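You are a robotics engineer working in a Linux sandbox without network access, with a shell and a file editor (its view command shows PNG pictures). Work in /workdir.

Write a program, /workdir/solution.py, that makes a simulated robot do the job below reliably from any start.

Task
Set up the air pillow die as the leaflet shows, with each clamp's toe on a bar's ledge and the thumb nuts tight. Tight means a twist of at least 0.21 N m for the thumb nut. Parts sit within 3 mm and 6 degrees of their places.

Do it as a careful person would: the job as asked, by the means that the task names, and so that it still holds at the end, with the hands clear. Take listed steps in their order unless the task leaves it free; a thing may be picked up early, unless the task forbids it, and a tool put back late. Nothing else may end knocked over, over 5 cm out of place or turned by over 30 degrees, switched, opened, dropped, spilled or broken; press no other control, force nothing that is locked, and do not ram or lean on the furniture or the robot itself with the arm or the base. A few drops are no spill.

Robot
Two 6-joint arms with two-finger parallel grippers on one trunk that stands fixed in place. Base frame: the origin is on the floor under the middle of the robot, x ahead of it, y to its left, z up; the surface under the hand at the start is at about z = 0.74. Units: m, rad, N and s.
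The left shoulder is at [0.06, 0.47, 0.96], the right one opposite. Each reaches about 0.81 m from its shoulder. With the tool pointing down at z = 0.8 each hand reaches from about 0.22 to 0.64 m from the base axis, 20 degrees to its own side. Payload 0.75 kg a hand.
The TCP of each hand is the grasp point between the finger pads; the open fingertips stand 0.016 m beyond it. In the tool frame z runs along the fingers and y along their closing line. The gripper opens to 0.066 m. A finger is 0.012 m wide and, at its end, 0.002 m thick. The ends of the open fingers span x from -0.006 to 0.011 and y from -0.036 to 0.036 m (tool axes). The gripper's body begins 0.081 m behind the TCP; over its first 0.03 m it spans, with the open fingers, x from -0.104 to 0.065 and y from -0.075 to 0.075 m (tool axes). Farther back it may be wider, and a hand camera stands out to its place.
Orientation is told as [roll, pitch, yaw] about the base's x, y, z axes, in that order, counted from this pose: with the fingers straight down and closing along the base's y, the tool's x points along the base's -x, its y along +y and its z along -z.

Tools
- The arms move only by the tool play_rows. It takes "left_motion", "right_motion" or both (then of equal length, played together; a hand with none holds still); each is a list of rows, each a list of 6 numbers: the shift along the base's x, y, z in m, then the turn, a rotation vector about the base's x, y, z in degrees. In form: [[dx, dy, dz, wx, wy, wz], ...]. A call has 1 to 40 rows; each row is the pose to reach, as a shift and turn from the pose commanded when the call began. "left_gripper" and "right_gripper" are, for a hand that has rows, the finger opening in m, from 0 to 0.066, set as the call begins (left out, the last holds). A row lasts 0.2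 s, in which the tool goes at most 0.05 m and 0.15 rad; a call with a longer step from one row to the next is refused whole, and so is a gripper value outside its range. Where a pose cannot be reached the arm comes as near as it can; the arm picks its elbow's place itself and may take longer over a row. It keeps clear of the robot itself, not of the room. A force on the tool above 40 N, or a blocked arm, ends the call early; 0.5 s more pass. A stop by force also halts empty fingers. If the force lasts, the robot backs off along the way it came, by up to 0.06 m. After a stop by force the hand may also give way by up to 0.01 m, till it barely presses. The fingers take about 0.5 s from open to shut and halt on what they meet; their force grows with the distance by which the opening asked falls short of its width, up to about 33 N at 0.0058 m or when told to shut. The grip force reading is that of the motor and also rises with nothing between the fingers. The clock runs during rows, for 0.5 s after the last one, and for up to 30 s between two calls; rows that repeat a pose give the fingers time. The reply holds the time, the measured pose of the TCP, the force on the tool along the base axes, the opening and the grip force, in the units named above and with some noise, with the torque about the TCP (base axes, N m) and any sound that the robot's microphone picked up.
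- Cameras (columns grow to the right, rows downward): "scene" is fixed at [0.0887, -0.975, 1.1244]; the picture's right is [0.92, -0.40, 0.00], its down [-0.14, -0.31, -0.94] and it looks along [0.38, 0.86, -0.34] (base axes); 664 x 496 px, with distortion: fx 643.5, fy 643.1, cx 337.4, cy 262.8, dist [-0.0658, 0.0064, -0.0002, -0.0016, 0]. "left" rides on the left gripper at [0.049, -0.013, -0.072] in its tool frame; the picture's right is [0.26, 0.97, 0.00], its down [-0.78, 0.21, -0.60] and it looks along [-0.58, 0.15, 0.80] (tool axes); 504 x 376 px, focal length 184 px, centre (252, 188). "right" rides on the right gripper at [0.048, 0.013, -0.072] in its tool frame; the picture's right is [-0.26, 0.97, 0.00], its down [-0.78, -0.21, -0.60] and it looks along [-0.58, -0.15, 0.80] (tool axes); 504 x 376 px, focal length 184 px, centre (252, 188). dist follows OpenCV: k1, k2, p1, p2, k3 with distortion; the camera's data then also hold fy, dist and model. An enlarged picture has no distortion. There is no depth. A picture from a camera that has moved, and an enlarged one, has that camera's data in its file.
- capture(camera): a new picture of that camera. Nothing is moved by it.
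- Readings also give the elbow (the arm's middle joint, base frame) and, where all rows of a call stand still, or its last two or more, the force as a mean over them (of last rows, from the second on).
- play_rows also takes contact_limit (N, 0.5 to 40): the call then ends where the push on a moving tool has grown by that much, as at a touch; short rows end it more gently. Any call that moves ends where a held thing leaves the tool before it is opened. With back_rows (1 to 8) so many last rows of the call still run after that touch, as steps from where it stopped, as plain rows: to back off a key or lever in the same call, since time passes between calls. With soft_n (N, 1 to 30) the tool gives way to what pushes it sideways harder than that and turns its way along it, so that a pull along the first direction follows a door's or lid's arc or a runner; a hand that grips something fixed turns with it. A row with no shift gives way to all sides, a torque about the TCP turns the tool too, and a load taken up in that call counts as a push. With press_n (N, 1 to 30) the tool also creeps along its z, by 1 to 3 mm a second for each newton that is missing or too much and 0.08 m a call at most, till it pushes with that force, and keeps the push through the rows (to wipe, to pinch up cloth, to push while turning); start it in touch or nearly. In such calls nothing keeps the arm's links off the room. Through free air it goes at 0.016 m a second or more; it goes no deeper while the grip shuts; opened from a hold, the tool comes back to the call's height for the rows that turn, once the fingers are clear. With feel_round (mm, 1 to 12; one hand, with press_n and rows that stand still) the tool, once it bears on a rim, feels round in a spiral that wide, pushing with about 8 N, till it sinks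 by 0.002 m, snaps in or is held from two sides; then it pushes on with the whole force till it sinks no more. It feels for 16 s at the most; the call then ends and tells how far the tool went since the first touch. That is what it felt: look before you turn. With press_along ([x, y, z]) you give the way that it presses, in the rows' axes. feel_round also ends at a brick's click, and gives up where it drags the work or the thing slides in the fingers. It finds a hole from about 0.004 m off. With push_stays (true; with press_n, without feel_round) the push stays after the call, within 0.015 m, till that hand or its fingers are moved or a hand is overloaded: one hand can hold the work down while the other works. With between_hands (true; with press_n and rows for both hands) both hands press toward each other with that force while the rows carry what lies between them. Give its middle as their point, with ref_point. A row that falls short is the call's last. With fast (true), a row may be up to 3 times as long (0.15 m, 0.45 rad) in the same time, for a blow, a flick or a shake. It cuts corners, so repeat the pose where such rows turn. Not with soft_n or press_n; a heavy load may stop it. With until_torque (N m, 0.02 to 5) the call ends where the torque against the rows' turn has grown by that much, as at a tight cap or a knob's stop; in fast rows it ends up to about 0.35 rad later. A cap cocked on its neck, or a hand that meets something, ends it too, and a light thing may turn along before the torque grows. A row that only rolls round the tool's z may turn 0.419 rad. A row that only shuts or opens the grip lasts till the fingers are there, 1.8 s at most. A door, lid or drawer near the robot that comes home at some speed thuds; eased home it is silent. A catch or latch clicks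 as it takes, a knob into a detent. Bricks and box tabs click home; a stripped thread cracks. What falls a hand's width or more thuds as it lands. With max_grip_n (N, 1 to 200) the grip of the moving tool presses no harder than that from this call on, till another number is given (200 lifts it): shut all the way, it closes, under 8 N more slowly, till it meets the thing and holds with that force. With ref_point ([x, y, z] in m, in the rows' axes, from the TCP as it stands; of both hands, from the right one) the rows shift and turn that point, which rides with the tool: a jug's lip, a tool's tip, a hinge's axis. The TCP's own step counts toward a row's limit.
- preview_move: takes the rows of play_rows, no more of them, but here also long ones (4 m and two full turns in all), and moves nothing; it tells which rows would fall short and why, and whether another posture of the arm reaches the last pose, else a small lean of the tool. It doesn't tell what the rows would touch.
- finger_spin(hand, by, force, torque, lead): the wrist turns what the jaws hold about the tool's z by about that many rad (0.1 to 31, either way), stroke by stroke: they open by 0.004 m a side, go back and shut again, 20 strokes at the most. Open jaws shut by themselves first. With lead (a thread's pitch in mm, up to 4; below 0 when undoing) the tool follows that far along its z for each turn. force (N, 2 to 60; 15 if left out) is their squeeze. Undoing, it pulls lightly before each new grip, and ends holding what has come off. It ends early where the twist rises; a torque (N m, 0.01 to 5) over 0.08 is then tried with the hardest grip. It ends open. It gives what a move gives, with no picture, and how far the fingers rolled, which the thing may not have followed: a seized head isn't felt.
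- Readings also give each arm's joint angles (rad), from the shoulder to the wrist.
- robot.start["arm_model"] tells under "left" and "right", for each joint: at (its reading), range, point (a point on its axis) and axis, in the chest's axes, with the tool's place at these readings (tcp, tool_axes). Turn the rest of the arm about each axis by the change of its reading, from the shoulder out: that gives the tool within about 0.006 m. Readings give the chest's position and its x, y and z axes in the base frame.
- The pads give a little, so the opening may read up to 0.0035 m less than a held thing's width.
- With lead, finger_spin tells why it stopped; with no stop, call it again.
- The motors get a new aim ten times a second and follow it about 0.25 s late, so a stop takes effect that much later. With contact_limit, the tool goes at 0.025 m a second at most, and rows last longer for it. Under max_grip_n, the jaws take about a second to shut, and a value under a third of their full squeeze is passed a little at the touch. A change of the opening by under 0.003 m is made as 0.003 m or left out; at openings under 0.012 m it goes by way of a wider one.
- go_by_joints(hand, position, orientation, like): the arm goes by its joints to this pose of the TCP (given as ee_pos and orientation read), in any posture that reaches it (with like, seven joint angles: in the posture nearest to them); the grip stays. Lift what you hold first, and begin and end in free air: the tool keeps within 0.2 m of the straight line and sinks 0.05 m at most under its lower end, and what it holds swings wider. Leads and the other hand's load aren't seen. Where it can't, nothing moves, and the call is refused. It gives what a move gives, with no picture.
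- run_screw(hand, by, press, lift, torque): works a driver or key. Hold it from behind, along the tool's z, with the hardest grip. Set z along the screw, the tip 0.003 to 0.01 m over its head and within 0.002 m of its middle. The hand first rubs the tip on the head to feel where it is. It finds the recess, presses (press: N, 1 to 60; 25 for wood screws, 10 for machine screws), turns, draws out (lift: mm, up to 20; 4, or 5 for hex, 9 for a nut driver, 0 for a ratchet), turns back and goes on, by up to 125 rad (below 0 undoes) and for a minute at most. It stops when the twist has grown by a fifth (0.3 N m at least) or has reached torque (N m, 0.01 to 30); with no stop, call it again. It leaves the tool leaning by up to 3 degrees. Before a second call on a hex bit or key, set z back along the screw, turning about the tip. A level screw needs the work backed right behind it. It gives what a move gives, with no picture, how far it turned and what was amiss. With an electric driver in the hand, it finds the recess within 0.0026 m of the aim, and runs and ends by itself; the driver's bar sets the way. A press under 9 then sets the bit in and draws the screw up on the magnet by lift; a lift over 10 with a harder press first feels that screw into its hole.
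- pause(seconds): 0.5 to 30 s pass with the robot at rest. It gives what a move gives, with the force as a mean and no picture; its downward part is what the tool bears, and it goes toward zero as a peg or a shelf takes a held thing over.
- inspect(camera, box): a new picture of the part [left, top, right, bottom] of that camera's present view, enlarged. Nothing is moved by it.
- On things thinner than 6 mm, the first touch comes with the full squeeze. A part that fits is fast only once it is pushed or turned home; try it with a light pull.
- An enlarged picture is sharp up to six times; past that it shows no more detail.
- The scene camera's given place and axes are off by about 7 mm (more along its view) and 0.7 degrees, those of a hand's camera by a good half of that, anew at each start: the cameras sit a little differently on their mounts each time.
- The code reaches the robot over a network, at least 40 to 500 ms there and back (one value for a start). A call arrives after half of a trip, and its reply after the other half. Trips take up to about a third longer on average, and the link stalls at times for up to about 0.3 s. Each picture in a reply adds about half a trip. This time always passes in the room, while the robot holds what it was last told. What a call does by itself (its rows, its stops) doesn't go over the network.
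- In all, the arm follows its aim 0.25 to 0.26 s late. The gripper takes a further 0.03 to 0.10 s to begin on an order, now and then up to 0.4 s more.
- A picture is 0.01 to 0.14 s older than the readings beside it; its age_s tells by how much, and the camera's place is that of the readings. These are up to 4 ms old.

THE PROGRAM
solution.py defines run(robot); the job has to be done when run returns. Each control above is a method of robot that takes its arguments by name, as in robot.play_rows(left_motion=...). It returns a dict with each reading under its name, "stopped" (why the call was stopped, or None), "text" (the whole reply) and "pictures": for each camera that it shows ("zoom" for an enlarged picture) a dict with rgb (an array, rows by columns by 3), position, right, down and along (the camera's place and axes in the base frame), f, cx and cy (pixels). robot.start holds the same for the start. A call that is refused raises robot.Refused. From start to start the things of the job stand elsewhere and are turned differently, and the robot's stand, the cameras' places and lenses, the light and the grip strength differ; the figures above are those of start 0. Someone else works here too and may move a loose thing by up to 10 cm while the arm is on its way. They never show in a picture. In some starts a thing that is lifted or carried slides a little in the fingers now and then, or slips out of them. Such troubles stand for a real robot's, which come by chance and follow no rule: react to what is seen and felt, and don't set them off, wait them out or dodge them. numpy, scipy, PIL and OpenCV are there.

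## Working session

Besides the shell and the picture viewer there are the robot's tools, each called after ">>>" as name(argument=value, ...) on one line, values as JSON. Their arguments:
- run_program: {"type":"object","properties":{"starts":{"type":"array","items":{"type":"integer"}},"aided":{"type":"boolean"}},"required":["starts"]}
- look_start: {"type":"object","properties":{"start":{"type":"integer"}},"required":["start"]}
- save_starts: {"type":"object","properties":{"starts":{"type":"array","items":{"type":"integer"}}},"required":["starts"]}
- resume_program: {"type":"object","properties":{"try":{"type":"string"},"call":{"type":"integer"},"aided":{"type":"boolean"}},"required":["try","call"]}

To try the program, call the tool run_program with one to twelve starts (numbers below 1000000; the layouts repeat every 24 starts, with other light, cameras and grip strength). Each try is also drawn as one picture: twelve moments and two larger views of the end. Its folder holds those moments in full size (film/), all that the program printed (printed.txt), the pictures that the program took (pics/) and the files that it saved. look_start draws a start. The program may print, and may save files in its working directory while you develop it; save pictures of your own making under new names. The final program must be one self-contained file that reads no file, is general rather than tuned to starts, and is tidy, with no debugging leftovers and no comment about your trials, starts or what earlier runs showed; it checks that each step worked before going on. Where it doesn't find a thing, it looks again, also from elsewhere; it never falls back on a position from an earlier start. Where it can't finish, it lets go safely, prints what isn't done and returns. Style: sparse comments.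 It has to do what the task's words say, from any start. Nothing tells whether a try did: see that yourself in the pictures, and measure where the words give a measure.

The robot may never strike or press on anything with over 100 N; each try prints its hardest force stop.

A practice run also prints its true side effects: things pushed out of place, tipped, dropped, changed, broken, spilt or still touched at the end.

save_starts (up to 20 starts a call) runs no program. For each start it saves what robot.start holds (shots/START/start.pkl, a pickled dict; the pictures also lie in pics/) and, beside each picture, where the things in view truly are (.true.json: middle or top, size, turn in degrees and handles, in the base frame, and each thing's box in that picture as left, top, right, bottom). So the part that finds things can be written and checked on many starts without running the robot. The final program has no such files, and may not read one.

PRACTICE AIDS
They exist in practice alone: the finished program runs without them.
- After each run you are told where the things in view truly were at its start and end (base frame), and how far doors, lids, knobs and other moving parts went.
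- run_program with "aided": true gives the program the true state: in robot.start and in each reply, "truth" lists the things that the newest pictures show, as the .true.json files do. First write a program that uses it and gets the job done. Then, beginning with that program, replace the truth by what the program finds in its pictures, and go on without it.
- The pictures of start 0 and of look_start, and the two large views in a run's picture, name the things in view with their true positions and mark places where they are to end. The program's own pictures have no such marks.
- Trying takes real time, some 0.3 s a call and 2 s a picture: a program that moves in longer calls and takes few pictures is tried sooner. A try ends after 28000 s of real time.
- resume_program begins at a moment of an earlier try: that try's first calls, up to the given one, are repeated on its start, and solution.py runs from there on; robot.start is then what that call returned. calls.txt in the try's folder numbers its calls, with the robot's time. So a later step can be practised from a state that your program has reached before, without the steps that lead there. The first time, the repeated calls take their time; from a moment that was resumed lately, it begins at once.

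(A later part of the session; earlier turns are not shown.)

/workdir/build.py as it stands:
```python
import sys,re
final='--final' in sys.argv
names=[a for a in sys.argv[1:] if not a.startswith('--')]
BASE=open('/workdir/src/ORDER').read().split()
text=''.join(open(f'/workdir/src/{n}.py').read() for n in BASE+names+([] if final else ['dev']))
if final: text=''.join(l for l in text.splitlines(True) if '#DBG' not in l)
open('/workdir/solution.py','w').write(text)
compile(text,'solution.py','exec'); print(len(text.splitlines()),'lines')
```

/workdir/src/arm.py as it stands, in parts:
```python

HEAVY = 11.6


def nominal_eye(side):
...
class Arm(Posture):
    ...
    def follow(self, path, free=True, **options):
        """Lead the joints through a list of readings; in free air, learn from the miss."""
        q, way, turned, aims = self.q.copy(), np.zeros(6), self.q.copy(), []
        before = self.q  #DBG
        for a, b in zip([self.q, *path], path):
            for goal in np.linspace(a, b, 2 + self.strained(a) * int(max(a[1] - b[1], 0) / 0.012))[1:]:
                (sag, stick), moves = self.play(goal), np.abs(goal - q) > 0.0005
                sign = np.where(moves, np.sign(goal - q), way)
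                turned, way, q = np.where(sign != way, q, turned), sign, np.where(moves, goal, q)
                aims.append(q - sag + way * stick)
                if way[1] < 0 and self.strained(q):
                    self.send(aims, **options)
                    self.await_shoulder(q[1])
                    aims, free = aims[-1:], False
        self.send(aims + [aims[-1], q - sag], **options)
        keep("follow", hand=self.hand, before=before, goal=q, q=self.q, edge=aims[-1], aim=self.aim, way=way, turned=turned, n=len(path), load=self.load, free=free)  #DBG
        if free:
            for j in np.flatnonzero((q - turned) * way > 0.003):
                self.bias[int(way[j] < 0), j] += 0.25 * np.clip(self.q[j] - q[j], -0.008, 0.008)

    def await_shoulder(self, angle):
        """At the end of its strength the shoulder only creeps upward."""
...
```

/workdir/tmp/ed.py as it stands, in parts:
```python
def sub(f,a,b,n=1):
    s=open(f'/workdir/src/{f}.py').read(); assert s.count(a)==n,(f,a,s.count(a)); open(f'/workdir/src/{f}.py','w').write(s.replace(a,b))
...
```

```bash
cd /workdir && cat src/kin.py src/mesh.py src/models.py src/vis.py
```

```text
"""Sets up the air pillow die. Lengths are in metres; the world frame is the middle of the plate's top."""
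import contextlib
import functools
import itertools
import math

import cv2
import numpy as np
from scipy.spatial.transform import Rotation

PI = math.pi
DOWN = np.diag([-1.0, 1.0, -1.0, 1.0])


def norm(v):
    return np.linalg.norm(v, axis=-1)


def shift(x=0.0, y=0.0, z=0.0):
    t = np.tile(np.eye(4), np.broadcast(x, y, z).shape + (1, 1))
    t[..., 0, 3], t[..., 1, 3], t[..., 2, 3] = x, y, z
    return t


def swivel(i, j, a):
    t = np.tile(np.eye(4), np.shape(a) + (1, 1))
    t[..., i, i] = t[..., j, j] = np.cos(a)
    t[..., j, i], t[..., i, j] = np.sin(a), -np.sin(a)
    return t


def rx(a):
    return swivel(1, 2, a)


def ry(a):
    return swivel(2, 0, a)


def rz(a):
    return swivel(0, 1, a)


def pose(axes, place):
    t = shift(*place)
    t[:3, :3] = Rotation.from_matrix(axes).as_matrix()
    return t


def inv(t):
    return np.linalg.inv(t)


def apply(t, pts):
    pts = np.asarray(pts, float)
    if t.ndim == 2:
        return pts @ t[:3, :3].T + t[:3, 3]
    return pts @ t[..., :3, :3].swapaxes(-1, -2) + (t[..., None, :3, 3] if pts.ndim > 1 else t[..., :3, 3])


def spin(v):
    t = np.eye(4)
    t[:3, :3] = Rotation.from_rotvec(v).as_matrix()
    return t


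def rotvec(t):
    return Rotation.from_matrix(t[..., :3, :3].reshape(-1, 3, 3)).as_rotvec().reshape(t.shape[:-2] + (3,))


def nudge(t, step, pivot=np.zeros(3)):
    """Shift and turn a pose along its own axes, about a point of its own."""
    return t @ shift(*(step[:3] + pivot)) @ spin(step[3:]) @ shift(*-pivot)


def apart(t, ref, pivot=np.zeros(3)):
    d = inv(ref) @ t
    return np.concatenate([(d[..., :3, :3] @ pivot[..., None])[..., 0] + d[..., :3, 3] - pivot, rotvec(d)], -1)


def heading(t):
    return np.arctan2(t[..., 1, 0], t[..., 0, 0])


def wrap(a):
    return (a + PI) % (2 * PI) - PI


class Chain:
    """Closed-form kinematics of one arm, with the joints of both arms counted the same way round."""

    def __init__(self, model, chest):
        pts = np.array(model["point"])
        side = np.sign(model["axis"][0][2])
        self.sign = np.array([side, 1, 1, side, 1, side])
        self.shoulder = pts[1] + chest
        self.upper, self.fore, self.hand = norm(pts[3] - pts[1]), norm(pts[5] - pts[3]), norm(model["tcp"] - pts[5])
        arm = pts[3] - pts[1]
        self.bend = math.atan2(norm(arm[:2]), arm[2]) - model["at"][1]
        self.limits = np.sort(np.delete(np.array(model["range"]), 2, 0) * self.sign[:, None]).T

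    def links(self, q):
        q = np.moveaxis(q, -1, 0)
        waist = shift(*self.shoulder) @ rz(q[0])
        elbow = waist @ ry(q[1] + self.bend) @ shift(z=self.upper) @ ry(q[2] - self.bend)
        wrist = elbow @ shift(z=self.fore) @ rz(q[3])
        return waist, elbow, wrist, wrist @ ry(q[4]) @ rz(q[5]) @ shift(z=self.hand)

    def fk(self, q):
        return self.links(q)[3]

    def ik(self, t, elbow=0.0):
        x, y, z = np.moveaxis(t[..., :3, 3] - self.hand * t[..., :3, 2] - self.shoulder, -1, 0)
        c = (x * x + y * y + z * z - self.upper ** 2 - self.fore ** 2) / (2 * self.upper * self.fore)
        e = np.arccos(np.clip(c, -1, math.cos(elbow)))
        a = np.arctan2(np.hypot(x, y), z) - np.arctan2(self.fore * np.sin(e), self.upper + self.fore * np.cos(e))
        m = ry(-a - e) @ rz(-np.arctan2(y, x)) @ t
        return np.stack([np.arctan2(y, x), a - self.bend, e + self.bend, np.arctan2(m[..., 1, 2], m[..., 0, 2]),
                         np.arccos(np.clip(m[..., 2, 2], -1, 1)), np.arctan2(m[..., 2, 1], -m[..., 2, 0])], -1)

    def torques(self, q, load=0.0):
        """What gravity puts on each joint, from rough masses of the links."""
        waist, elbow, wrist, tool = (t[..., :3, :] for t in self.links(q))
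        load = np.asarray(load)[..., None]
        hand = tool[..., 2] * (0.07 + load * self.hand)
        fore = hand + (1.3 + load) * (wrist[..., 3] - elbow[..., 3])
        upper = fore + (2.2 + load) * (elbow[..., 3] - waist[..., 3])
        pairs = ((waist[..., 2], upper), (waist[..., 1], upper), (elbow[..., 1], fore), (wrist[..., 2], hand),
                 (wrist[..., 1], hand), (tool[..., 2], hand))
        return np.stack([9.8 * (a[..., 1] * m[..., 0] - a[..., 0] * m[..., 1]) for a, m in pairs], -1)


def read_pose(reply, hand):
    a, b, c = reply[hand + "_orientation"]
    return shift(*reply[hand + "_ee_pos"]) @ rz(c) @ ry(b) @ rx(a) @ DOWN


class Mesh:
    """Flat faces with their edges; a smooth edge shows only where it is an outline."""

    def __init__(self, verts, faces, sharp):
        self.verts, self.faces, self.sharp = np.asarray(verts, float), faces, sharp
        self.tris = np.array([(f[0], f[i], f[i + 1]) for f in faces for i in range(1, len(f) - 1)])
        v = self.verts
        normals = np.array([np.cross(v[list(f)], np.roll(v[list(f)], -1, 0)).sum(0) for f in faces])
        self.normals = normals / (np.linalg.norm(normals, axis=1, keepdims=True) + 1e-18)
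        self.anchors = v[[f[0] for f in faces]]
        sides = {}
        for k, f in enumerate(faces):
            for a, b in zip(f, f[1:] + f[:1]):
                sides.setdefault((min(a, b), max(a, b)), []).append(k)
        self.edges = np.array(list(sides))
        self.sides = np.array([(s[0], s[-1]) for s in sides.values()])
        self.weight = np.array([sharp.get(e, 0.0) for e in sides])
        self.centre = (v.min(0) + v.max(0)) / 2
        self.radius = np.linalg.norm(v - self.centre, axis=1).max()

    def moved(self, t):
        return Mesh(apply(t, self.verts), self.faces, self.sharp)


def join(meshes):
    verts, faces, sharp, n = [], [], {}, 0
    for m in meshes:
        verts.append(m.verts)
        faces += [tuple(i + n for i in f) for f in m.faces]
        sharp.update({(a + n, b + n): w for (a, b), w in m.sharp.items()})
        n += len(m.verts)
    return Mesh(np.vstack(verts), faces, sharp)


def sweep(profile, path, loop, solid=True):
    """Sweep (offset, height, crease weight) along (x, y, heading of the offset), anticlockwise."""
    n, m = len(profile), len(path)
    verts = [(x + r * math.cos(a), y + r * math.sin(a), z) for x, y, a in path for r, z, _ in profile]
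    faces, sharp = [], {}
    for j in range(m if loop else m - 1):
        a, b = j * n, (j + 1) % m * n
        for i in range(n):
            k = (i + 1) % n
            if solid or k:
                faces.append((a + i, b + i, b + k, a + k))
            sharp[min(a, b) + i, max(a, b) + i] = profile[i][2]
    if not loop:
        faces += [tuple(range(n)), tuple((m - 1) * n + (n - i) % n for i in range(n))]
        for a in (0, (m - 1) * n):
            for i in range(n):
                sharp[a + min(i, (i + 1) % n), a + max(i, (i + 1) % n)] = 1.0
    return Mesh(np.array(verts) / 1000, faces, sharp)


def lathe(profile, x=0.0, y=0.0, n=32, solid=True):
    grow = 1 + PI ** 2 / (3 * n * n)
    return sweep([(r * grow, z, w) for r, z, w in profile],
                 [(x, y, 2 * PI * i / n) for i in range(n)], True, solid)


def block(x0, x1, y0, y1, z0, z1):
    return sweep([(x0, z0, 1), (x1, z0, 1), (x1, z1, 1), (x0, z1, 1)], [(0, y0, 0), (0, y1, 0)], False)


RIB = [(12, 5.7, 0.4), (12, 23.8, 0.3), (8, 32, 1), (4, 32, 1), (0, 23.8, 0.3), (0, 0, 1), (18, 0, 1), (18, 5.7, 1)]


def bar_mesh(length):
    return sweep([(r - 6, z, w) for r, z, w in RIB], [(0, -length / 2, 0), (0, length / 2, 0)], False)


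def tube_mesh(foot_bore, bore, outer, top, n):
    return lathe([(foot_bore, 10, 0), (foot_bore, 0, 0.5), (outer, 0, 1), (outer, 17.2, 0), (top, 26, 1),
                  (bore, 26, 1), (bore, 13, 0)], n=n)


def clamp_mesh():
    body = sweep([(-34, 0, 1), (14, 0, 1), (14, 9.9, 1), (-21.7, 9.9, 0), (-34, 4, 1)],
                 [(0, -11.9, 0), (0, 11.9, 0)], False)
    return join([body, lathe([(5, 9.95, -1), (4.7, 9.95, 1.5)], n=20, solid=False),
                 lathe([(4.7, -0.05, 1.5), (5, -0.05, -1)], n=20, solid=False)])


def peg_mesh(radius, height, x, y, n=16):
    return lathe([(radius, 0, 1), (radius, height - 1.1, 0), (radius - 1.1, height, 0), (0.01, height, -1)],
                 x, y, n, False)


def plate_mesh():
    ring = [(sx * 30, sy * 60.1, (k + i / 8) * PI / 2)
            for k, (sx, sy) in enumerate(((1, 1), (-1, 1), (-1, -1), (1, -1))) for i in range(9)]
    groove = sweep([(54, 0, -1), (43.4, 0, 0), (42.65, -1.2, 1), (42.65, -6, -1), (23.15, -6, -1),
                    (23.15, -1.2, 1), (22.4, 0, 0), (12, 0, -1)], ring, True, False)
    slab = block(-125, 125, -155, 155, -16, 0)
    slab = Mesh(slab.verts, slab.faces, {e: 1.0 if slab.verts[list(e), 2].min() == 0 else 0.3 for e in slab.sharp})
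    pieces = [slab, groove, peg_mesh(11.92, 7, 0, 39.95, 28), peg_mesh(3.92, 9, 0, -12.1), peg_mesh(3.92, 9, 0, -50)]
    for k, s in enumerate((102, 132, 102, 132)):
        fences = [block(s + 4.1, s + 15.9, y, y + 2.8, 0, 3.8) for y in (12.7, -15.5)]
        pieces.append(join([peg_mesh(3.9, 15.9, s, 0), *fences]).moved(rz(k * PI / 2)))
    mesh = join(pieces)
    mesh.tris = mesh.tris[len(slab.tris):]
    return mesh


# Each part stands on its frame's origin; x points to the ledge of an electrode and the heel of a clamp.
MESH = {
    "ring": tube_mesh(12.65, 14.9, 20, 18, 32),
    "spot": tube_mesh(4.65, 4.95, 10, 8.05, 24),
    "corner": sweep([(r + 24, z, w) for r, z, w in RIB],
                    [(-30, 0, a) for a in np.radians(np.linspace(-45, 45, 13))], False),
    "long": bar_mesh(118.4),
    "short": bar_mesh(58.4),
    "clamp": clamp_mesh(),
    "nut": lathe([(4.33, 0, 0.3), (10, 0, -1), (10, 3, -1), (13.8, 3, -1), (13.8, 13.3, -1), (13.45, 14, 1),
                  (4.33, 14, 1.5)]),
    "plate": plate_mesh(),
    "slab": block(-125, 125, -155, 155, -16, 0),
    "leaflet": block(0, 3, -213.5, 213.5, 0, 302).moved(ry(PI / 6)),
}

# Cross-sections of a finger in the tool frame, from the tip back: z, x from, x to, y from, y to.
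FINGER = np.array([(15.7, -1.6, 8.25, 0, 1.7), (-22, -15, 15.85, 3.65, 18.4), (-33, -19, 19, 4.7, 22.5),
                   (-39, -21.5, 25.5, 5.3, 24), (-46, -24.5, 28.5, 6, 25), (-53, -26, 27, 6.7, 25.5),
                   (-58, -26, 22.5, 7, 26), (-80, -22, 22, 7, 27)]) / 1000


def finger_corners(opening, side):
    return np.array([[(x, side * (y + opening / 2), z) for x, y in ((a, c), (a, d), (b, d), (b, c))]
                     for z, a, b, c, d in FINGER])


def fingers_mesh(opening):
    faces = [(i, (i + 1) % 4, (i + 1) % 4 + 4, i + 4) for i in range(4)] + [(3, 2, 1, 0), (4, 5, 6, 7)]
    cut = {(4, 5): -1, (5, 6): -1, (6, 7): -1, (4, 7): -1}
    return join([Mesh(finger_corners(opening, s)[:2].reshape(-1, 3), [f[::s] for f in faces], cut) for s in (1, -1)])


class Picture:
    """An image with its lens; `told` is the camera pose that came with it."""

    def __init__(self, shot):
        rgb = np.ascontiguousarray(shot["rgb"])
        self.f, self.c = shot["f"], np.array([shot["cx"], shot["cy"]]) - 0.5
        if "dist" in shot:
            k = np.array([[self.f, 0, self.c[0]], [0, shot["fy"], self.c[1]], [0, 0, 1]])
            rgb = cv2.undistort(rgb, k, np.array(shot["dist"]), None, k * [[1, 1, 1], [1, self.f / k[1, 1], 1], [1, 1, 1]])
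        self.rgb = rgb
        self.size = np.array(rgb.shape[1::-1])
        self.told = pose(np.array([shot["right"], shot["down"], shot["along"]]).T, shot["position"])
        self.tone = cv2.GaussianBlur(rgb.astype(np.float32), (0, 0), 0.6)
        self.hidden = np.zeros(rgb.shape[:2], np.uint8)

    def project(self, pts):
        return pts[..., :2] / np.maximum(pts[..., 2:], 1e-4) * self.f + self.c

    def rays(self, uv):
        uv = (np.asarray(uv, float) - self.c) / self.f
        return np.concatenate([uv, np.ones(uv.shape[:-1] + (1,))], -1)

    def hide_fingers(self, tool, opening):
        for side in (1, -1):
            corners = apply(tool, finger_corners(opening, side))
            corners[..., 2] = np.maximum(corners[..., 2], 0.004)
            uv = np.round(self.project(corners)).astype(np.int32)
            for a, b in zip(uv, uv[1:]):
                cv2.fillConvexPoly(self.hidden, cv2.convexHull(np.vstack([a, b])), 1)
        grow = int(2 + self.f / 200)
        self.hidden = cv2.dilate(self.hidden, np.ones((2 * grow + 1,) * 2))

    def shows(self, uv, margin=2):
        ok = ((uv >= margin) & (uv <= self.size - 1 - margin)).all(-1)
        ij = np.clip(np.round(uv), 0, self.size - 1).astype(int)
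        return ok & (self.hidden[ij[..., 1], ij[..., 0]] == 0)


def sample(image, uv):
    flat = uv.reshape(-1, 2).astype(np.float32)
    pad = np.zeros((-len(flat) % 512, 2), np.float32)
    out = cv2.remap(image, np.vstack([flat, pad]).reshape(-1, 512, 2), None, cv2.INTER_LINEAR,
                    borderMode=cv2.BORDER_REPLICATE)
    return out.reshape((-1,) + image.shape[2:])[:len(flat)].reshape(uv.shape[:-1] + image.shape[2:])


def covered(pts, mesh, t, slack=0.0004):
    """Which camera-frame points lie behind the mesh at pose t."""
    out = np.zeros(len(pts), bool)
    centre = apply(t, mesh.centre)
    dist = np.linalg.norm(pts, axis=1)
    near = np.linalg.norm(np.cross(pts, centre), axis=1) < mesh.radius * dist
    if near.any():
        a, b, c = apply(t, mesh.verts)[mesh.tris].transpose(1, 0, 2)
        rows = np.stack([np.cross(b, c), np.cross(c, a), np.cross(a, b)])
        det = (a * rows[0]).sum(1)
        front = det < -1e-13
        lam = (rows[:, front] / det[front, None]).astype(np.float32) @ pts[near].T.astype(np.float32)
        out[near] = ((lam.min(0) > -1e-5) & (lam.sum(0) > 1 + slack / dist[near])).any(0)
    return out


class Outline:
    """Points along the visible edges of a mesh, in its own frame; poses are in the camera's frame."""

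    def __init__(self, pic, mesh, t, others=(), gap=6.0, clip=True):
        eye = inv(t)[:3, 3]
        front = (((eye - mesh.anchors) * mesh.normals).sum(1) > 0)[mesh.sides]
        weight = np.where(front[:, 0] != front[:, 1], np.maximum(mesh.weight, 0.8) * (mesh.weight >= 0),
                          np.maximum(mesh.weight, 0) * front[:, 0])
        ids = np.flatnonzero(weight)
        ends = apply(t, mesh.verts[mesh.edges[ids]])
        ends[..., 2] = np.maximum(ends[..., 2], 0.03)
        uv = pic.project(ends)
        marks = np.r_[0, np.cumsum(np.minimum(np.linalg.norm(uv[:, 1] - uv[:, 0], axis=1), 1500))]
        at = np.arange(gap / 2, marks[-1], gap)
        k = np.searchsorted(marks, at) - 1
        self.edge, self.frac = ids[k], ((at - marks[k]) / (marks[k + 1] - marks[k]))[:, None]
        a, b = mesh.verts[mesh.edges[self.edge]].transpose(1, 0, 2)
        self.pts = a + (b - a) * self.frac
        self.along = (b - a) / np.linalg.norm(b - a, axis=1, keepdims=True)
        self.weight = weight[self.edge]
        cam = apply(t, self.pts)
        keep = cam[:, 2] > 0.02
        if clip:
            keep &= pic.shows(pic.project(cam))
        for other, where in [(mesh, t), *others]:
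            keep[keep] = ~covered(cam[keep], other, where)
        self.keep(keep)

    def keep(self, mask):
        for name in ("edge", "frac", "pts", "along", "weight"):
            setattr(self, name, getattr(self, name)[mask])

    def image(self, pic, t):
        uv = pic.project(apply(t, self.pts))
        d = pic.project(apply(t, self.pts + 1e-4 * self.along)) - uv
        d /= np.linalg.norm(d, axis=1, keepdims=True) + 1e-12
        return uv, np.stack([-d[:, 1], d[:, 0]], 1)


def edge_peaks(pic, uv, normal, reach, count=4):
    """Offsets and strengths (0 to 1) of the clearest image edges along each normal."""
    steps = np.arange(-math.ceil(reach) - 2, math.ceil(reach) + 3, dtype=float)
    line = uv[:, None] + steps[:, None] * normal[:, None]
    side = np.stack([normal[:, 1], -normal[:, 0]], 1)[:, None] * 1.5
    strip = [sample(pic.tone, line + k * side) for k in (-1, 0, 1)]
    mean = sum(strip) / 3
    slope = np.linalg.norm(mean[:, 2:] - mean[:, :-2], axis=2) / 2
    skew = np.linalg.norm(strip[2] - strip[0], axis=2)[:, 2:-2] / 3
    left, mid, right = slope[:, :-2], slope[:, 1:-1], slope[:, 2:]
    power = np.maximum(mid - 1.5 * skew, 0) ** 2
    power = power / (power + (2.0 + 0.028 * mean[:, 2:-2].mean(2)) ** 2) * ((mid >= left) & (mid > right)) * pic.shows(line[:, 2:-2], 0)
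    offset = steps[2:-2] + 0.5 * (left - right) / np.minimum(left - 2 * mid + right, -1e-6)
    best = np.argsort(-power, axis=1)[:, :count]
    return np.take_along_axis(offset, best, 1).clip(-99, 99), np.take_along_axis(power, best, 1)


def assign(miss, offset, power, sigma):
    """Soft choice among each point's candidate edges: residual, weight and support."""
    r = miss[:, None] - offset
    like = power * np.exp(-0.5 * (r / sigma) ** 2)
    total = like.sum(1)
    return (like * r).sum(1) / (total + 1e-9), total / (total + 0.15), like.max(1)


class Fit:
    def __init__(self, t, score=0.0, count=0, info=None):
        self.t, self.score, self.count, self.info = t, score, count, info


def fit_edges(pics, mesh, t, spread, others=(), reach=(8, 4, 2), prior=None, pivot=None, gap=6.0):
    """Refine a pose in the camera's frame on pictures taken from one place."""
    pivot = mesh.centre if pivot is None else pivot
    prior = t if prior is None else prior
    stiff = inv(spread) if np.ndim(spread) == 2 else np.diag(np.asarray(spread, float) ** -2)
    result = Fit(t)
    for r in reach:
        sets = []
        for pic in pics:
            o = Outline(pic, mesh, t, others, gap)
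            if len(o.pts):
                uv, normal = o.image(pic, t)
                sets.append((pic, o, uv, normal, *edge_peaks(pic, uv, normal, r)))
        count = sum(len(s[1].pts) for s in sets)
        if count < 8:
            return Fit(t)
        for sigma in np.maximum(np.array([0.5, 0.5, 0.4, 0.3, 0.25]) * r, 0.7):
            info, grad, support = np.zeros((6, 6)), np.zeros(6), 0.0
            for pic, o, uv, normal, offset, power in sets:
                cam = apply(t, o.pts)
                res, w, like = assign(((pic.project(cam) - uv) * normal).sum(1), offset, power, sigma)
                z = cam[:, 2:]
                g = np.c_[normal, -(normal * cam[:, :2]).sum(1, keepdims=True) / z] * pic.f / z @ t[:3, :3]
                jac = np.c_[g, np.cross(o.pts - pivot, g)]
                w = w * o.weight / (2.5 * sigma ** 2)
                info += jac.T @ (jac * w[:, None])
                grad += jac.T @ (w * res)
                support += (like * o.weight).sum()
            t = nudge(t, -np.linalg.solve(info + stiff, grad + stiff @ apart(t, prior, pivot)), pivot)
        result = Fit(t, support / sum(s[1].weight.sum() for s in sets), count, info)
    return result


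def slide_search(pic, mesh, t, reach, others=(), count=3, gap=5.0):
    """Best sideways shifts, by up to `reach` pixels, of the outline over the picture's edges."""
    o = Outline(pic, mesh, t, others, gap, clip=False)
    uv, normal = o.image(pic, t)
    keep = ((uv > -reach) & (uv < pic.size + reach)).all(1)
    if keep.sum() < 8:
        return []
    pick = np.flatnonzero(keep)[::keep.sum() // 250 + 1]
    uv, normal, weight = np.round(uv[pick] / 2).astype(int), normal[pick], o.weight[pick]
    n = int(reach / 2) + 1
    maps, seen = (np.pad(a, [(0, 0)] * (a.ndim - 2) + [(2 * n + 1,) * 2] * 2) for a in edge_maps(pic))
    bins = np.round(np.arctan2(normal[:, 1], normal[:, 0]) / PI * len(maps)).astype(int) % len(maps)
    total, room = np.zeros((2, 2 * n + 1, 2 * n + 1), np.float32)
    for (u, v), b, w in zip(uv + n + 1, bins, weight):
        total += w * maps[b, v:v + 2 * n + 1, u:u + 2 * n + 1]
        room += w * seen[v:v + 2 * n + 1, u:u + 2 * n + 1]
    score = total / (room + 0.15 * weight.sum())
    peaks = np.argwhere(score >= cv2.dilate(score, np.ones((5, 5))))
    peaks = peaks[np.argsort(-score[tuple(peaks.T)])[:count]]
    centre = apply(t, o.pts[pick]).mean(0)
    out = []
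    for v, u in peaks:
        ray = pic.rays(pic.project(centre) + 2 * np.array([u - n, v - n]))
        out.append((float(score[v, u]), shift(*(ray * centre[2] - centre)) @ t))
    return out


def edge_maps(pic, bins=12):
    """Half-size maps of edge strength for each direction, and of what the picture shows."""
    if not hasattr(pic, "maps"):
        gx, gy = (cv2.Sobel(np.sqrt(pic.tone + 6) * 16, cv2.CV_32F, *d, scale=0.125) for d in ((1, 0), (0, 1)))
        xx, yy, xy = (cv2.GaussianBlur((a * b).sum(2), (0, 0), 0.8) for a, b in ((gx, gx), (gy, gy), (gx, gy)))
        power = np.hypot(xx - yy, 2 * xy)
        heading = np.arctan2(2 * xy, xx - yy)
        seen = (pic.hidden == 0).astype(np.float32)
        power = seen * power / (power + 15 + 0.5 * cv2.GaussianBlur(power, (0, 0), 2.5))
        maps = [cv2.dilate(power * np.exp(4 * (np.cos(heading - 2 * PI * b / bins) - 1)), np.ones((2, 2)))
                for b in range(bins)]
        pic.maps = np.array([m[::2, ::2] for m in maps]), seen[::2, ::2]
    return pic.maps
```

```bash
cd /workdir && cat tmp/ed.py tmp/lib.py tmp/snap.py tmp/fake.py tmp/zs.py tmp/ev.sh src/e10.py; cat tmp/study.py
```

```text
def sub(f,a,b,n=1):
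    s=open(f'/workdir/src/{f}.py').read(); assert s.count(a)==n,(f,a,s.count(a)); open(f'/workdir/src/{f}.py','w').write(s.replace(a,b))
def cut(f,a,b,new):
    s=open(f'/workdir/src/{f}.py').read(); assert s.count(a)==1,(a,s.count(a)); i=s.index(a); j=s.index(b,i+1) if b else len(s)
    open(f'/workdir/src/{f}.py','w').write(s[:i]+new+s[j:])
import pickle,cv2,sys,time,json,glob
sys.path.insert(0,'/workdir/tmp')
def keep(*a,**k): pass
def dbg(*a): print(*a)
for f in open('/workdir/src/ORDER').read().split(): exec(compile(open('/workdir/src/'+f+'.py').read(),f,'exec'))
from sheet import sheet
np.set_printoptions(precision=2,suppress=True,linewidth=200)
def draw(pic,items,scale=1,label=None,gamma=.75):
    im=cv2.resize((255*(pic.rgb[:,:,::-1]/255)**gamma).astype('u1'),None,fx=scale,fy=scale,interpolation=cv2.INTER_CUBIC)
    for k,(mesh,t) in enumerate(items):
        o=Outline(pic,mesh,t,[x for j,x in enumerate(items) if j!=k],gap=3/scale)
        if len(o.pts):
            for u,v in (o.image(pic,t)[0]+.5)*scale-.5:
                im[int(round(v)),int(round(u))]=[(0,0,255),(255,255,0),(255,0,255),(0,255,0)][k%4]
    if label is not None: cv2.putText(im,str(label),(5,20),0,.6,(0,255,255),2)
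    return im
def load(run):
    d='/workdir/runs/'+run
    return pickle.load(open(d+'/log.pkl','rb')),pickle.load(open(d+'/notes.pkl','rb'))
def shot(L,call):
    p=dict(list(L[call][2]['pictures'].values())[0]); 
    if p['rgb'].ndim<3: p['rgb']=cv2.imdecode(p['rgb'],1)
    return p
"""snap.py RUN CALL -> src/state.py : the program's state just after that call."""
import sys,io,pickle,zlib,base64,contextlib
sys.path.insert(0,'/workdir/tmp')
from fake import *
run,call=sys.argv[1],int(sys.argv[2])
made=[]
def hook(m):
    init=m.Workplace.__init__
    def wrapped(self,*a,**k): made.append(self); init(self,*a,**k)
    m.Workplace.__init__=wrapped
    if hasattr(m,'restore'):
        r0=m.restore
        def r1(robot): made.append(r0(robot)); return made[-1]
        m.restore=r1
with contextlib.redirect_stdout(io.StringIO()): m=replay(run,upto=call,hook=hook)
sys.modules['sol']=m
w=made[0]
for a in w.arms:
    if hasattr(a,'frame'):
        for k in('rgb','tone','maps'): a.frame.__dict__.pop(k,None)
class P(pickle.Pickler):
    def persistent_id(self,o):
        if type(o).__name__=='Logged': return 'robot'
        if type(o).__name__=='Mesh':
            return next(k for k,v in m.MESH.items() if v is o)
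b=io.BytesIO(); P(b).dump(w)
open('/workdir/src/state.py','w').write('''

def restore(robot):
    import pickle, zlib, base64, io
    class U(pickle.Unpickler):
        def persistent_load(self, i): return robot if i == 'robot' else MESH[i]
        def find_class(self, mod, name): return globals()[name] if mod == 'sol' else super().find_class(mod, name)
    w = U(io.BytesIO(zlib.decompress(base64.b85decode(%r)))).load()
    return w
''' % base64.b85encode(zlib.compress(b.getvalue())).decode())
print('state at',call,[(p.kind,p.seat is not None) for p in w.bench.parts], w.active and w.active.hand)
"""Replay a run's log against the current solution.py (as long as calls agree)."""
import sys,pickle,cv2,numpy as np,importlib.util
class Stop(BaseException): pass
class Replay:
    class Refused(Exception): pass
    def __init__(self,run,upto=10**9,strict=False):
        self.L=pickle.load(open(f'/workdir/runs/{run}/log.pkl','rb')); self.start=self.L[0][2]; self.i=0; self.upto=upto; self.strict=strict
    def __getattr__(self,name):
        def call(**k):
            self.i+=1
            if self.i>=len(self.L) or self.i>self.upto: raise Stop('end')
            n,kk,r=self.L[self.i]
            if n!=name: raise Stop(f'diverged at {self.i}: {name} vs {n}')
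            if isinstance(r,str): raise self.Refused(r)
            r=dict(r)
            if r.get('pictures'): r['pictures']={c:{**p,'rgb':cv2.imdecode(p['rgb'],1)} for c,p in r['pictures'].items()}
            return r
        return call
def replay(run,path=None,upto=10**9,hook=None):
    spec=importlib.util.spec_from_file_location('sol',path or f'/workdir/runs/{run}/solution.py'); m=importlib.util.module_from_spec(spec); spec.loader.exec_module(m)
    if hook: hook(m)
    try: m.run(Replay(run,upto))
    except Stop as e:
        print('stopped:',e); tb=e.__traceback__; fr=[]
        while tb: fr.append(tb.tb_frame); tb=tb.tb_next
        m.FRAMES={f.f_code.co_name:f.f_locals for f in fr}
    return m
if __name__=='__main__': replay(sys.argv[1],sys.argv[2] if len(sys.argv)>2 else None)
exec(open('/workdir/tmp/lib.py').read())
L,N=load(sys.argv[1]); cs=[int(c) for c in sys.argv[2:]] or [i for i,c in enumerate(L) if c[0]=='inspect']
ims=[]
for c in cs:
    items=[(MESH[n['kind']],n['t']) for n in N if n['call']==c and n['tag'] in('fit','inhand','placed')][-1:]
    ims.append(draw(Picture(shot(L,c)),items,1,c))
sheet(ims,'tmp/a.png',cols=4 if len(ims)<13 else 6,w=504 if len(ims)<13 else 336)
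#!/bin/bash
# ev.sh RUN FROM TO : events between calls
awk -v a=$2 -v b=$3 '{c=substr($1,2)+0; if (c>=a && c<=b) print}' /workdir/runs/$1/dbg.txt | sed 's/np.float64//; s/stopped in row/row/; s/the force on the tool passed its limit at 40 N.*/40N/; s/; the commanded pose.*//; s/  */ /g' | cut -c1-${4:-170}


def state(arm):
    r = arm.reply; h = arm.hand
    w, e, wr, tool = arm.chain.links(arm.q); f = np.array(r[h + '_force']); T = np.array(r[h + '_wrist_torque'])
    ts = [l[:3, 1] @ (np.cross(tool[:3, 3] - l[:3, 3], f) + T) for l in (w, e)]
    return np.r_[arm.q * 1000, ts, arm.pose[:3, 3] * 1000, r['time_s']]


def run(robot):
    w = restore(robot); arm = w.arms[0]; arm.note(robot.start); arm.held = None; arm.load = 0
    arm.jaws(.05); w.rise(arm, .06); q0 = arm.q.copy(); q0[2] = .62
    arm.sync(q0)
    a0 = arm.aim.copy(); sh = np.array([0, .001, 0, 0, 0, 0])
    def trial(tag, fn, n=12):
        S = []; arm.sync(q0)
        for k in range(n):
            fn((-1) ** k); S.append(state(arm))
        S = np.array(S); e = S[:, 2] - a0[2] * 1000 + S[:, 7] / .227
        dbg(tag, 'elbow aim sd %.1f' % e.std(), np.round(e - e.mean()), 'wrist', np.round(S[:, 4] - S[:, 4].mean()), 'dt', np.diff(S[:, -1]).mean())
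    def joints(aim):
        t = arm.chain.fk(aim)
        arm.note(robot.go_by_joints(hand=arm.hand, position=t[:3, 3].tolist(), like=np.insert(aim * arm.chain.sign, 2, 0).tolist(),
            orientation=Rotation.from_matrix((t @ DOWN)[:3, :3]).as_euler("xyz").tolist())); arm.aim = aim
    for a in (.1, 1, 4, 12):
        trial('1row %s' % a, lambda s: arm.send([a0 + s * a * sh]))
    trial('12 + still', lambda s: arm.send([a0 + s * 12 * sh] * 3))
    trial('12 ramp', lambda s: arm.send([a0 + s * x * sh for x in np.linspace(-12, 12, 9)[1:]]))
    trial('12 + zero call', lambda s: (arm.send([a0 + s * 12 * sh]), arm.send([arm.aim])))
    trial('12 joints', lambda s: joints(a0 + s * 12 * sh))
    trial('12 fast', lambda s: arm.send([a0 + s * 12 * sh], fast=True))
    trial('12 contact', lambda s: arm.send([a0 + s * 12 * sh], contact_limit=39))
    trial('roll', lambda s: arm.send([a0 + s * np.array([0, 0, 0, 0, 0, .1])]))
    trial('waist', lambda s: arm.send([a0 + s * np.array([.012, 0, 0, 0, 0, 0])]))
exec(open('/workdir/tmp/lib.py').read())
import os
class R: pass
NAME={'corner electrode':('corner',45,-.0003),'long bar electrode':('long',90,.003),'short bar electrode':('short',90,.003),'toe clamp':('clamp',90,-.01),'valve ring electrode':('ring',0,0),'spot electrode':('spot',0,0),'thumb nut':('nut',0,0)}
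PL=[(.47,-.05),(.42,.1),(.52,0),(.52,-.05),(.42,-.1),(.52,.05),(.52,.1),(.47,-.05),(.47,.05),(.57,.05),(.47,0),(.42,.1),(.52,-.05),(.52,0),(.47,-.1),(.47,0),(.47,.05),(.57,-.05),(.42,-.1),(.42,.05),(.52,0),(.47,-.05),(.52,-.05),(.42,-.1)]
def on_ray(base,leaf): return leaf[0,3],leaf[1,3],TABLE
def world(S):
    r=R(); r.start=pickle.load(open(f'/workdir/shots/{S}/start.pkl','rb'))
    f=f'/workdir/tmp/bench{S}.pkl'
    if not os.path.exists(f):
        w=Workplace(r); pickle.dump((w.bench.base,w.bench.leaflet),open(f,'wb'))
    base,leaf=pickle.load(open(f,'rb'))
    X,Y=PL[S]
    bench=Bench(shift(-X,-Y,TABLE-.74)); bench.leaflet=shift(*on_ray(base,leaf))@rz(heading(leaf))
    arms=[Arm(r,h,bench.base) for h in('left','right')]
    for t in json.load(open(f'/workdir/shots/{S}/pics/000_scene.true.json'))['things']:
        k,a,o=NAME[t['name']]
        bench.parts.append(Part(k,shift(t['centre'][0]-X,t['centre'][1]-Y,TABLE)@rz(math.radians(t['yaw']+a))@shift(-o)))
    rng=np.random.default_rng(S)
    while sum(p.kind=='nut' for p in bench.parts)<4:
        p=Part('nut',shift(rng.uniform(-.18,.2),rng.uniform(-.48,-.2),TABLE))
        if clearance(bench.boxes()[1:],p.pose,part_points(p),.05)>.04 and norm((p.centre-arms[1].shoulder)[:2])<.7: bench.parts.append(p)
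    return bench,arms,X,Y
if __name__=='__main__':
  for S in map(int,sys.argv[1:]):
    bench,arms,X,Y=world(S); relays=0; out=[]; t0=time.time()
    for kind in COUNT:
        for i,seat in enumerate(SEATS[kind]):
            txt=f'{kind}{i}'; worst=0
            for n in range(4):
                loose=[p for p in bench.parts if p.kind==kind and p.seat is None]
                m=choose(bench,arms,loose,seat)
                if m is None:
                    txt+=' NONE'; worst=99; p=min(loose,key=lambda p:min(pick_costs(bench,a,p)[0].min() for a in arms))
                    txt+=' pick %.1f'%min(pick_costs(bench,a,p)[0].min() for a in arms)+str(p.centre*1000)
                    p.pose=p.seat=seat; break
                worst=max(worst,m.cost)
                txt+=' %s%s(%.0f,%.0f|%.1f)'%('' if m.seated else '~',m.arm.hand[0],math.degrees(m.grasp.tilt),m.grasp.along*1000,m.cost)
                tw=math.degrees(wrap(heading(m.source)-heading(m.part.pose)))
                if kind not in ROUND and abs(tw)>1: txt+=' TW%.0f'%tw
                m.part.pose=m.target
                if m.seated:
                    d=apart(m.target,seat)
                    if kind not in ROUND and norm(d)>1e-6: txt+=' rel z%.0f r%s'%(d[2]*1000,np.round(np.degrees(d[3:])))
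                    if kind=='nut':
                        o=[(c[k]+TURNING[k].cost,a.hand[0],math.degrees(TURNING[k].tilt),math.degrees(sp[k])) for a in arms for c,b,sp in [sweeps(a,bench.boxes(m.part),seat,tools_of(TURNING))] for k in range(len(c))]
                        txt+=' turn %.1f %s t%.0f sw%.0f'%min(o); worst=max(worst,min(o)[0])
                    m.part.pose=m.part.seat=seat; break
            if worst>3.2 or 'TW' in txt or 'rel' in txt: out.append(txt)
            relays+=txt.count('~')
    print(S,(round(X,2),round(Y,2)),'%.0fs'%(time.time()-t0),'relays',relays,'; '.join(out),flush=True)
```

```bash
cd /workdir && cat > tmp/t.py <<'E'
exec(open('/workdir/tmp/ed.py').read())
sub('arm',"""                self.bias[int(way[j] < 0), j] += 0.25 * np.clip(self.q[j] - q[j], -0.008, 0.008)
""","""                self.bias[int(way[j] < 0), j] += 0.25 * np.clip(self.q[j] - q[j], -0.008, 0.008)
            self.bias = self.bias.clip(-MOST_BIAS, MOST_BIAS)
""")
sub('arm',"HEAVY = 11.6\n","HEAVY = 11.6\nMOST_BIAS = np.array([10, 18, 18, 10, 14, 12]) / 1000\n")
E
python tmp/t.py && python build.py job && cat tmp/sheet.py && tmp/ev.sh 025_start38 190 240 && tmp/ev.sh 025_start48 360 400
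```

```text
2142 lines
import sys,pickle,cv2,numpy as np
def sheet(ims,out,cols=4,w=504):
    ims=[cv2.resize(i,(w,w*376//504),interpolation=cv2.INTER_AREA) for i in ims]
    while len(ims)%cols: ims.append(ims[0]*0)
    cv2.imwrite(out,np.vstack([np.hstack(ims[i:i+cols]) for i in range(0,len(ims),cols)]))
[194] placed 0.75 0.75 278 [-0.42 -0.14 0.43 -1.04 -2.24 -0.23] [-0.44 -0.16 0.6 -0.53 -2.05 0.19] 0.8
[194] MOVE corner ('left', True, (1.6), 25, 0.007, 0) [ 73.51 220. -0.03] [-51.21 81.21 -6. ] 256.5
[198] seen 0.72 333 0.91 [ 0.69 0.17 0.07 5.25 -3.82 -2.26]
[199] settle 0 [ 0.62 0.41 1.36 -0.65 -2.5 2.9 ]
[200] seen 0.71 326 0.91 [-0.09 0.17 0.17 2.14 0.06 -4.48]
[201] settle 0 [-0.7 0.1 0.38 2.8 0.98 -2.47]
[202] closed 12.4
[204] inhand 0.77 0.77 252 [ 0.62 1.09 0.3 0.95 12.51 72.57] [ 0.62 1.07 0.34 1.37 13.05 73.14] 12.4
[204] PUT True 1.28 [0. 0. 0. 0. 0. 0.]
[205] UPSET row 3 (left hand): the held thing left the tool
[208] MOVE corner ('left', True, (1.7), -18, 0.007, 0) [ 13.35 430.05 0.51] [-51.21 81.21 -6. ] 275.6
[211] seen 0.81 351 0.85 [ 0.35 0.89 -0.06 0.18 -1.77 -3.8 ]
[212] settle 0 [-0.47 0.66 -0.6 3.53 1.23 -0.52]
[213] seen 0.81 306 0.83 [ 0.02 0.03 -0.01 1.38 -1.21 -0.63]
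[214] settle 0 [ 0.42 0.56 0.1 -0.21 -1.59 -0.32]
[215] closed 12.6
[217] inhand 0.85 0.86 209 [ 1.06 -0.24 0.05 4.16 4.86 59.8 ] [ 1.05 -0.23 0.09 4.17 4.84 59.98] 12.6
[217] PUT True 1.36 [0. 0. 0. 0. 0. 0.]
[220] inhand 0.84 0.85 205 [-0.06 -0.08 0.23 -2.93 0.57 0.55] [-0.14 -0.08 0.45 -3.44 1.35 -1.74] 12.6
[222] settle 1 [ 0.1 0.5 -1.83 3.26 0.45 2.76]
[223] down 0 6.0 [ 0.39 -0.56 2.29 -1.24 1.11 -2.54]
[224] down 0 6.0 [ 0.71 -0.49 0.4 -7.57 0.87 -2.15]
[224] along 0.0
[229] identify None None None 1.15
[230] placed 0.89 0.91 293 [-0.39 0.38 0.57 -0.6 -5.48 11.78] [-0.41 0.37 0.68 -1.31 -5.4 11.49] 0.81
[233] identify None None None 1.15
[233] search left [ 44.71 184.92 -6. ] 5 353 ['corner']
[236] search right [ 306.66 -497.36 -6. ] 1 284 ['corner']
[240] identify None None None 1.15
[240] search left [130. 220. -16.] 1 212 ['corner']
[361] MOVE long ('right', True, (0.6), 18, 0.0, 0) [-172. 112. 0.] [-60. 0. -6.] 592.2
[365] seen 0.9 393 0.95 [ 0.4 -1.54 0.15 0.21 0.23 1.75]
[368] settle 2 [-0.14 0.36 0.55 2.56 2.48 1.66]
[369] seen 0.84 343 0.87 [-0.14 -0.07 -0.04 0.68 1.3 -0.62]
[371] settle 1 [-0.15 1. -0.11 7.41 2.11 2.59]
[372] closed 11.7
[374] inhand 0.77 0.78 227 [ 0.02 0.3 0.17 -9.69 4.56 -1.64] [ 0.04 0.31 0.55 -11.47 7.06 -1.24] 11.7
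[374] PUT True 0.21 [0. 0. 0. 0. 0. 0.]
[375] UPSET row 6 (right hand): the held thing left the tool
[381] identify None None None 1.15
[381] search right [-56.05 1.62 0. ] 14 375 ['long']
[384] identify None None None 1.15
[384] search right [160.4 27.76 0.16] 15 311 ['long']
[388] identify None None None 1.15
[388] search left [-225.74 98.75 -6. ] 14 271 ['long']
[390] search left [-211.79 158.24 -6. ] 13 247 ['long']
[393] search right [-221.97 -176.4 -6. ] 12 197 ['long']
[396] identify None None None 1.15
[397] identify None None None 1.15
[398] identify None None None 1.15
[399] identify None None None 1.15
[399] search right [ -31.21 -259.98 -6. ] 13 149 ['long']
```

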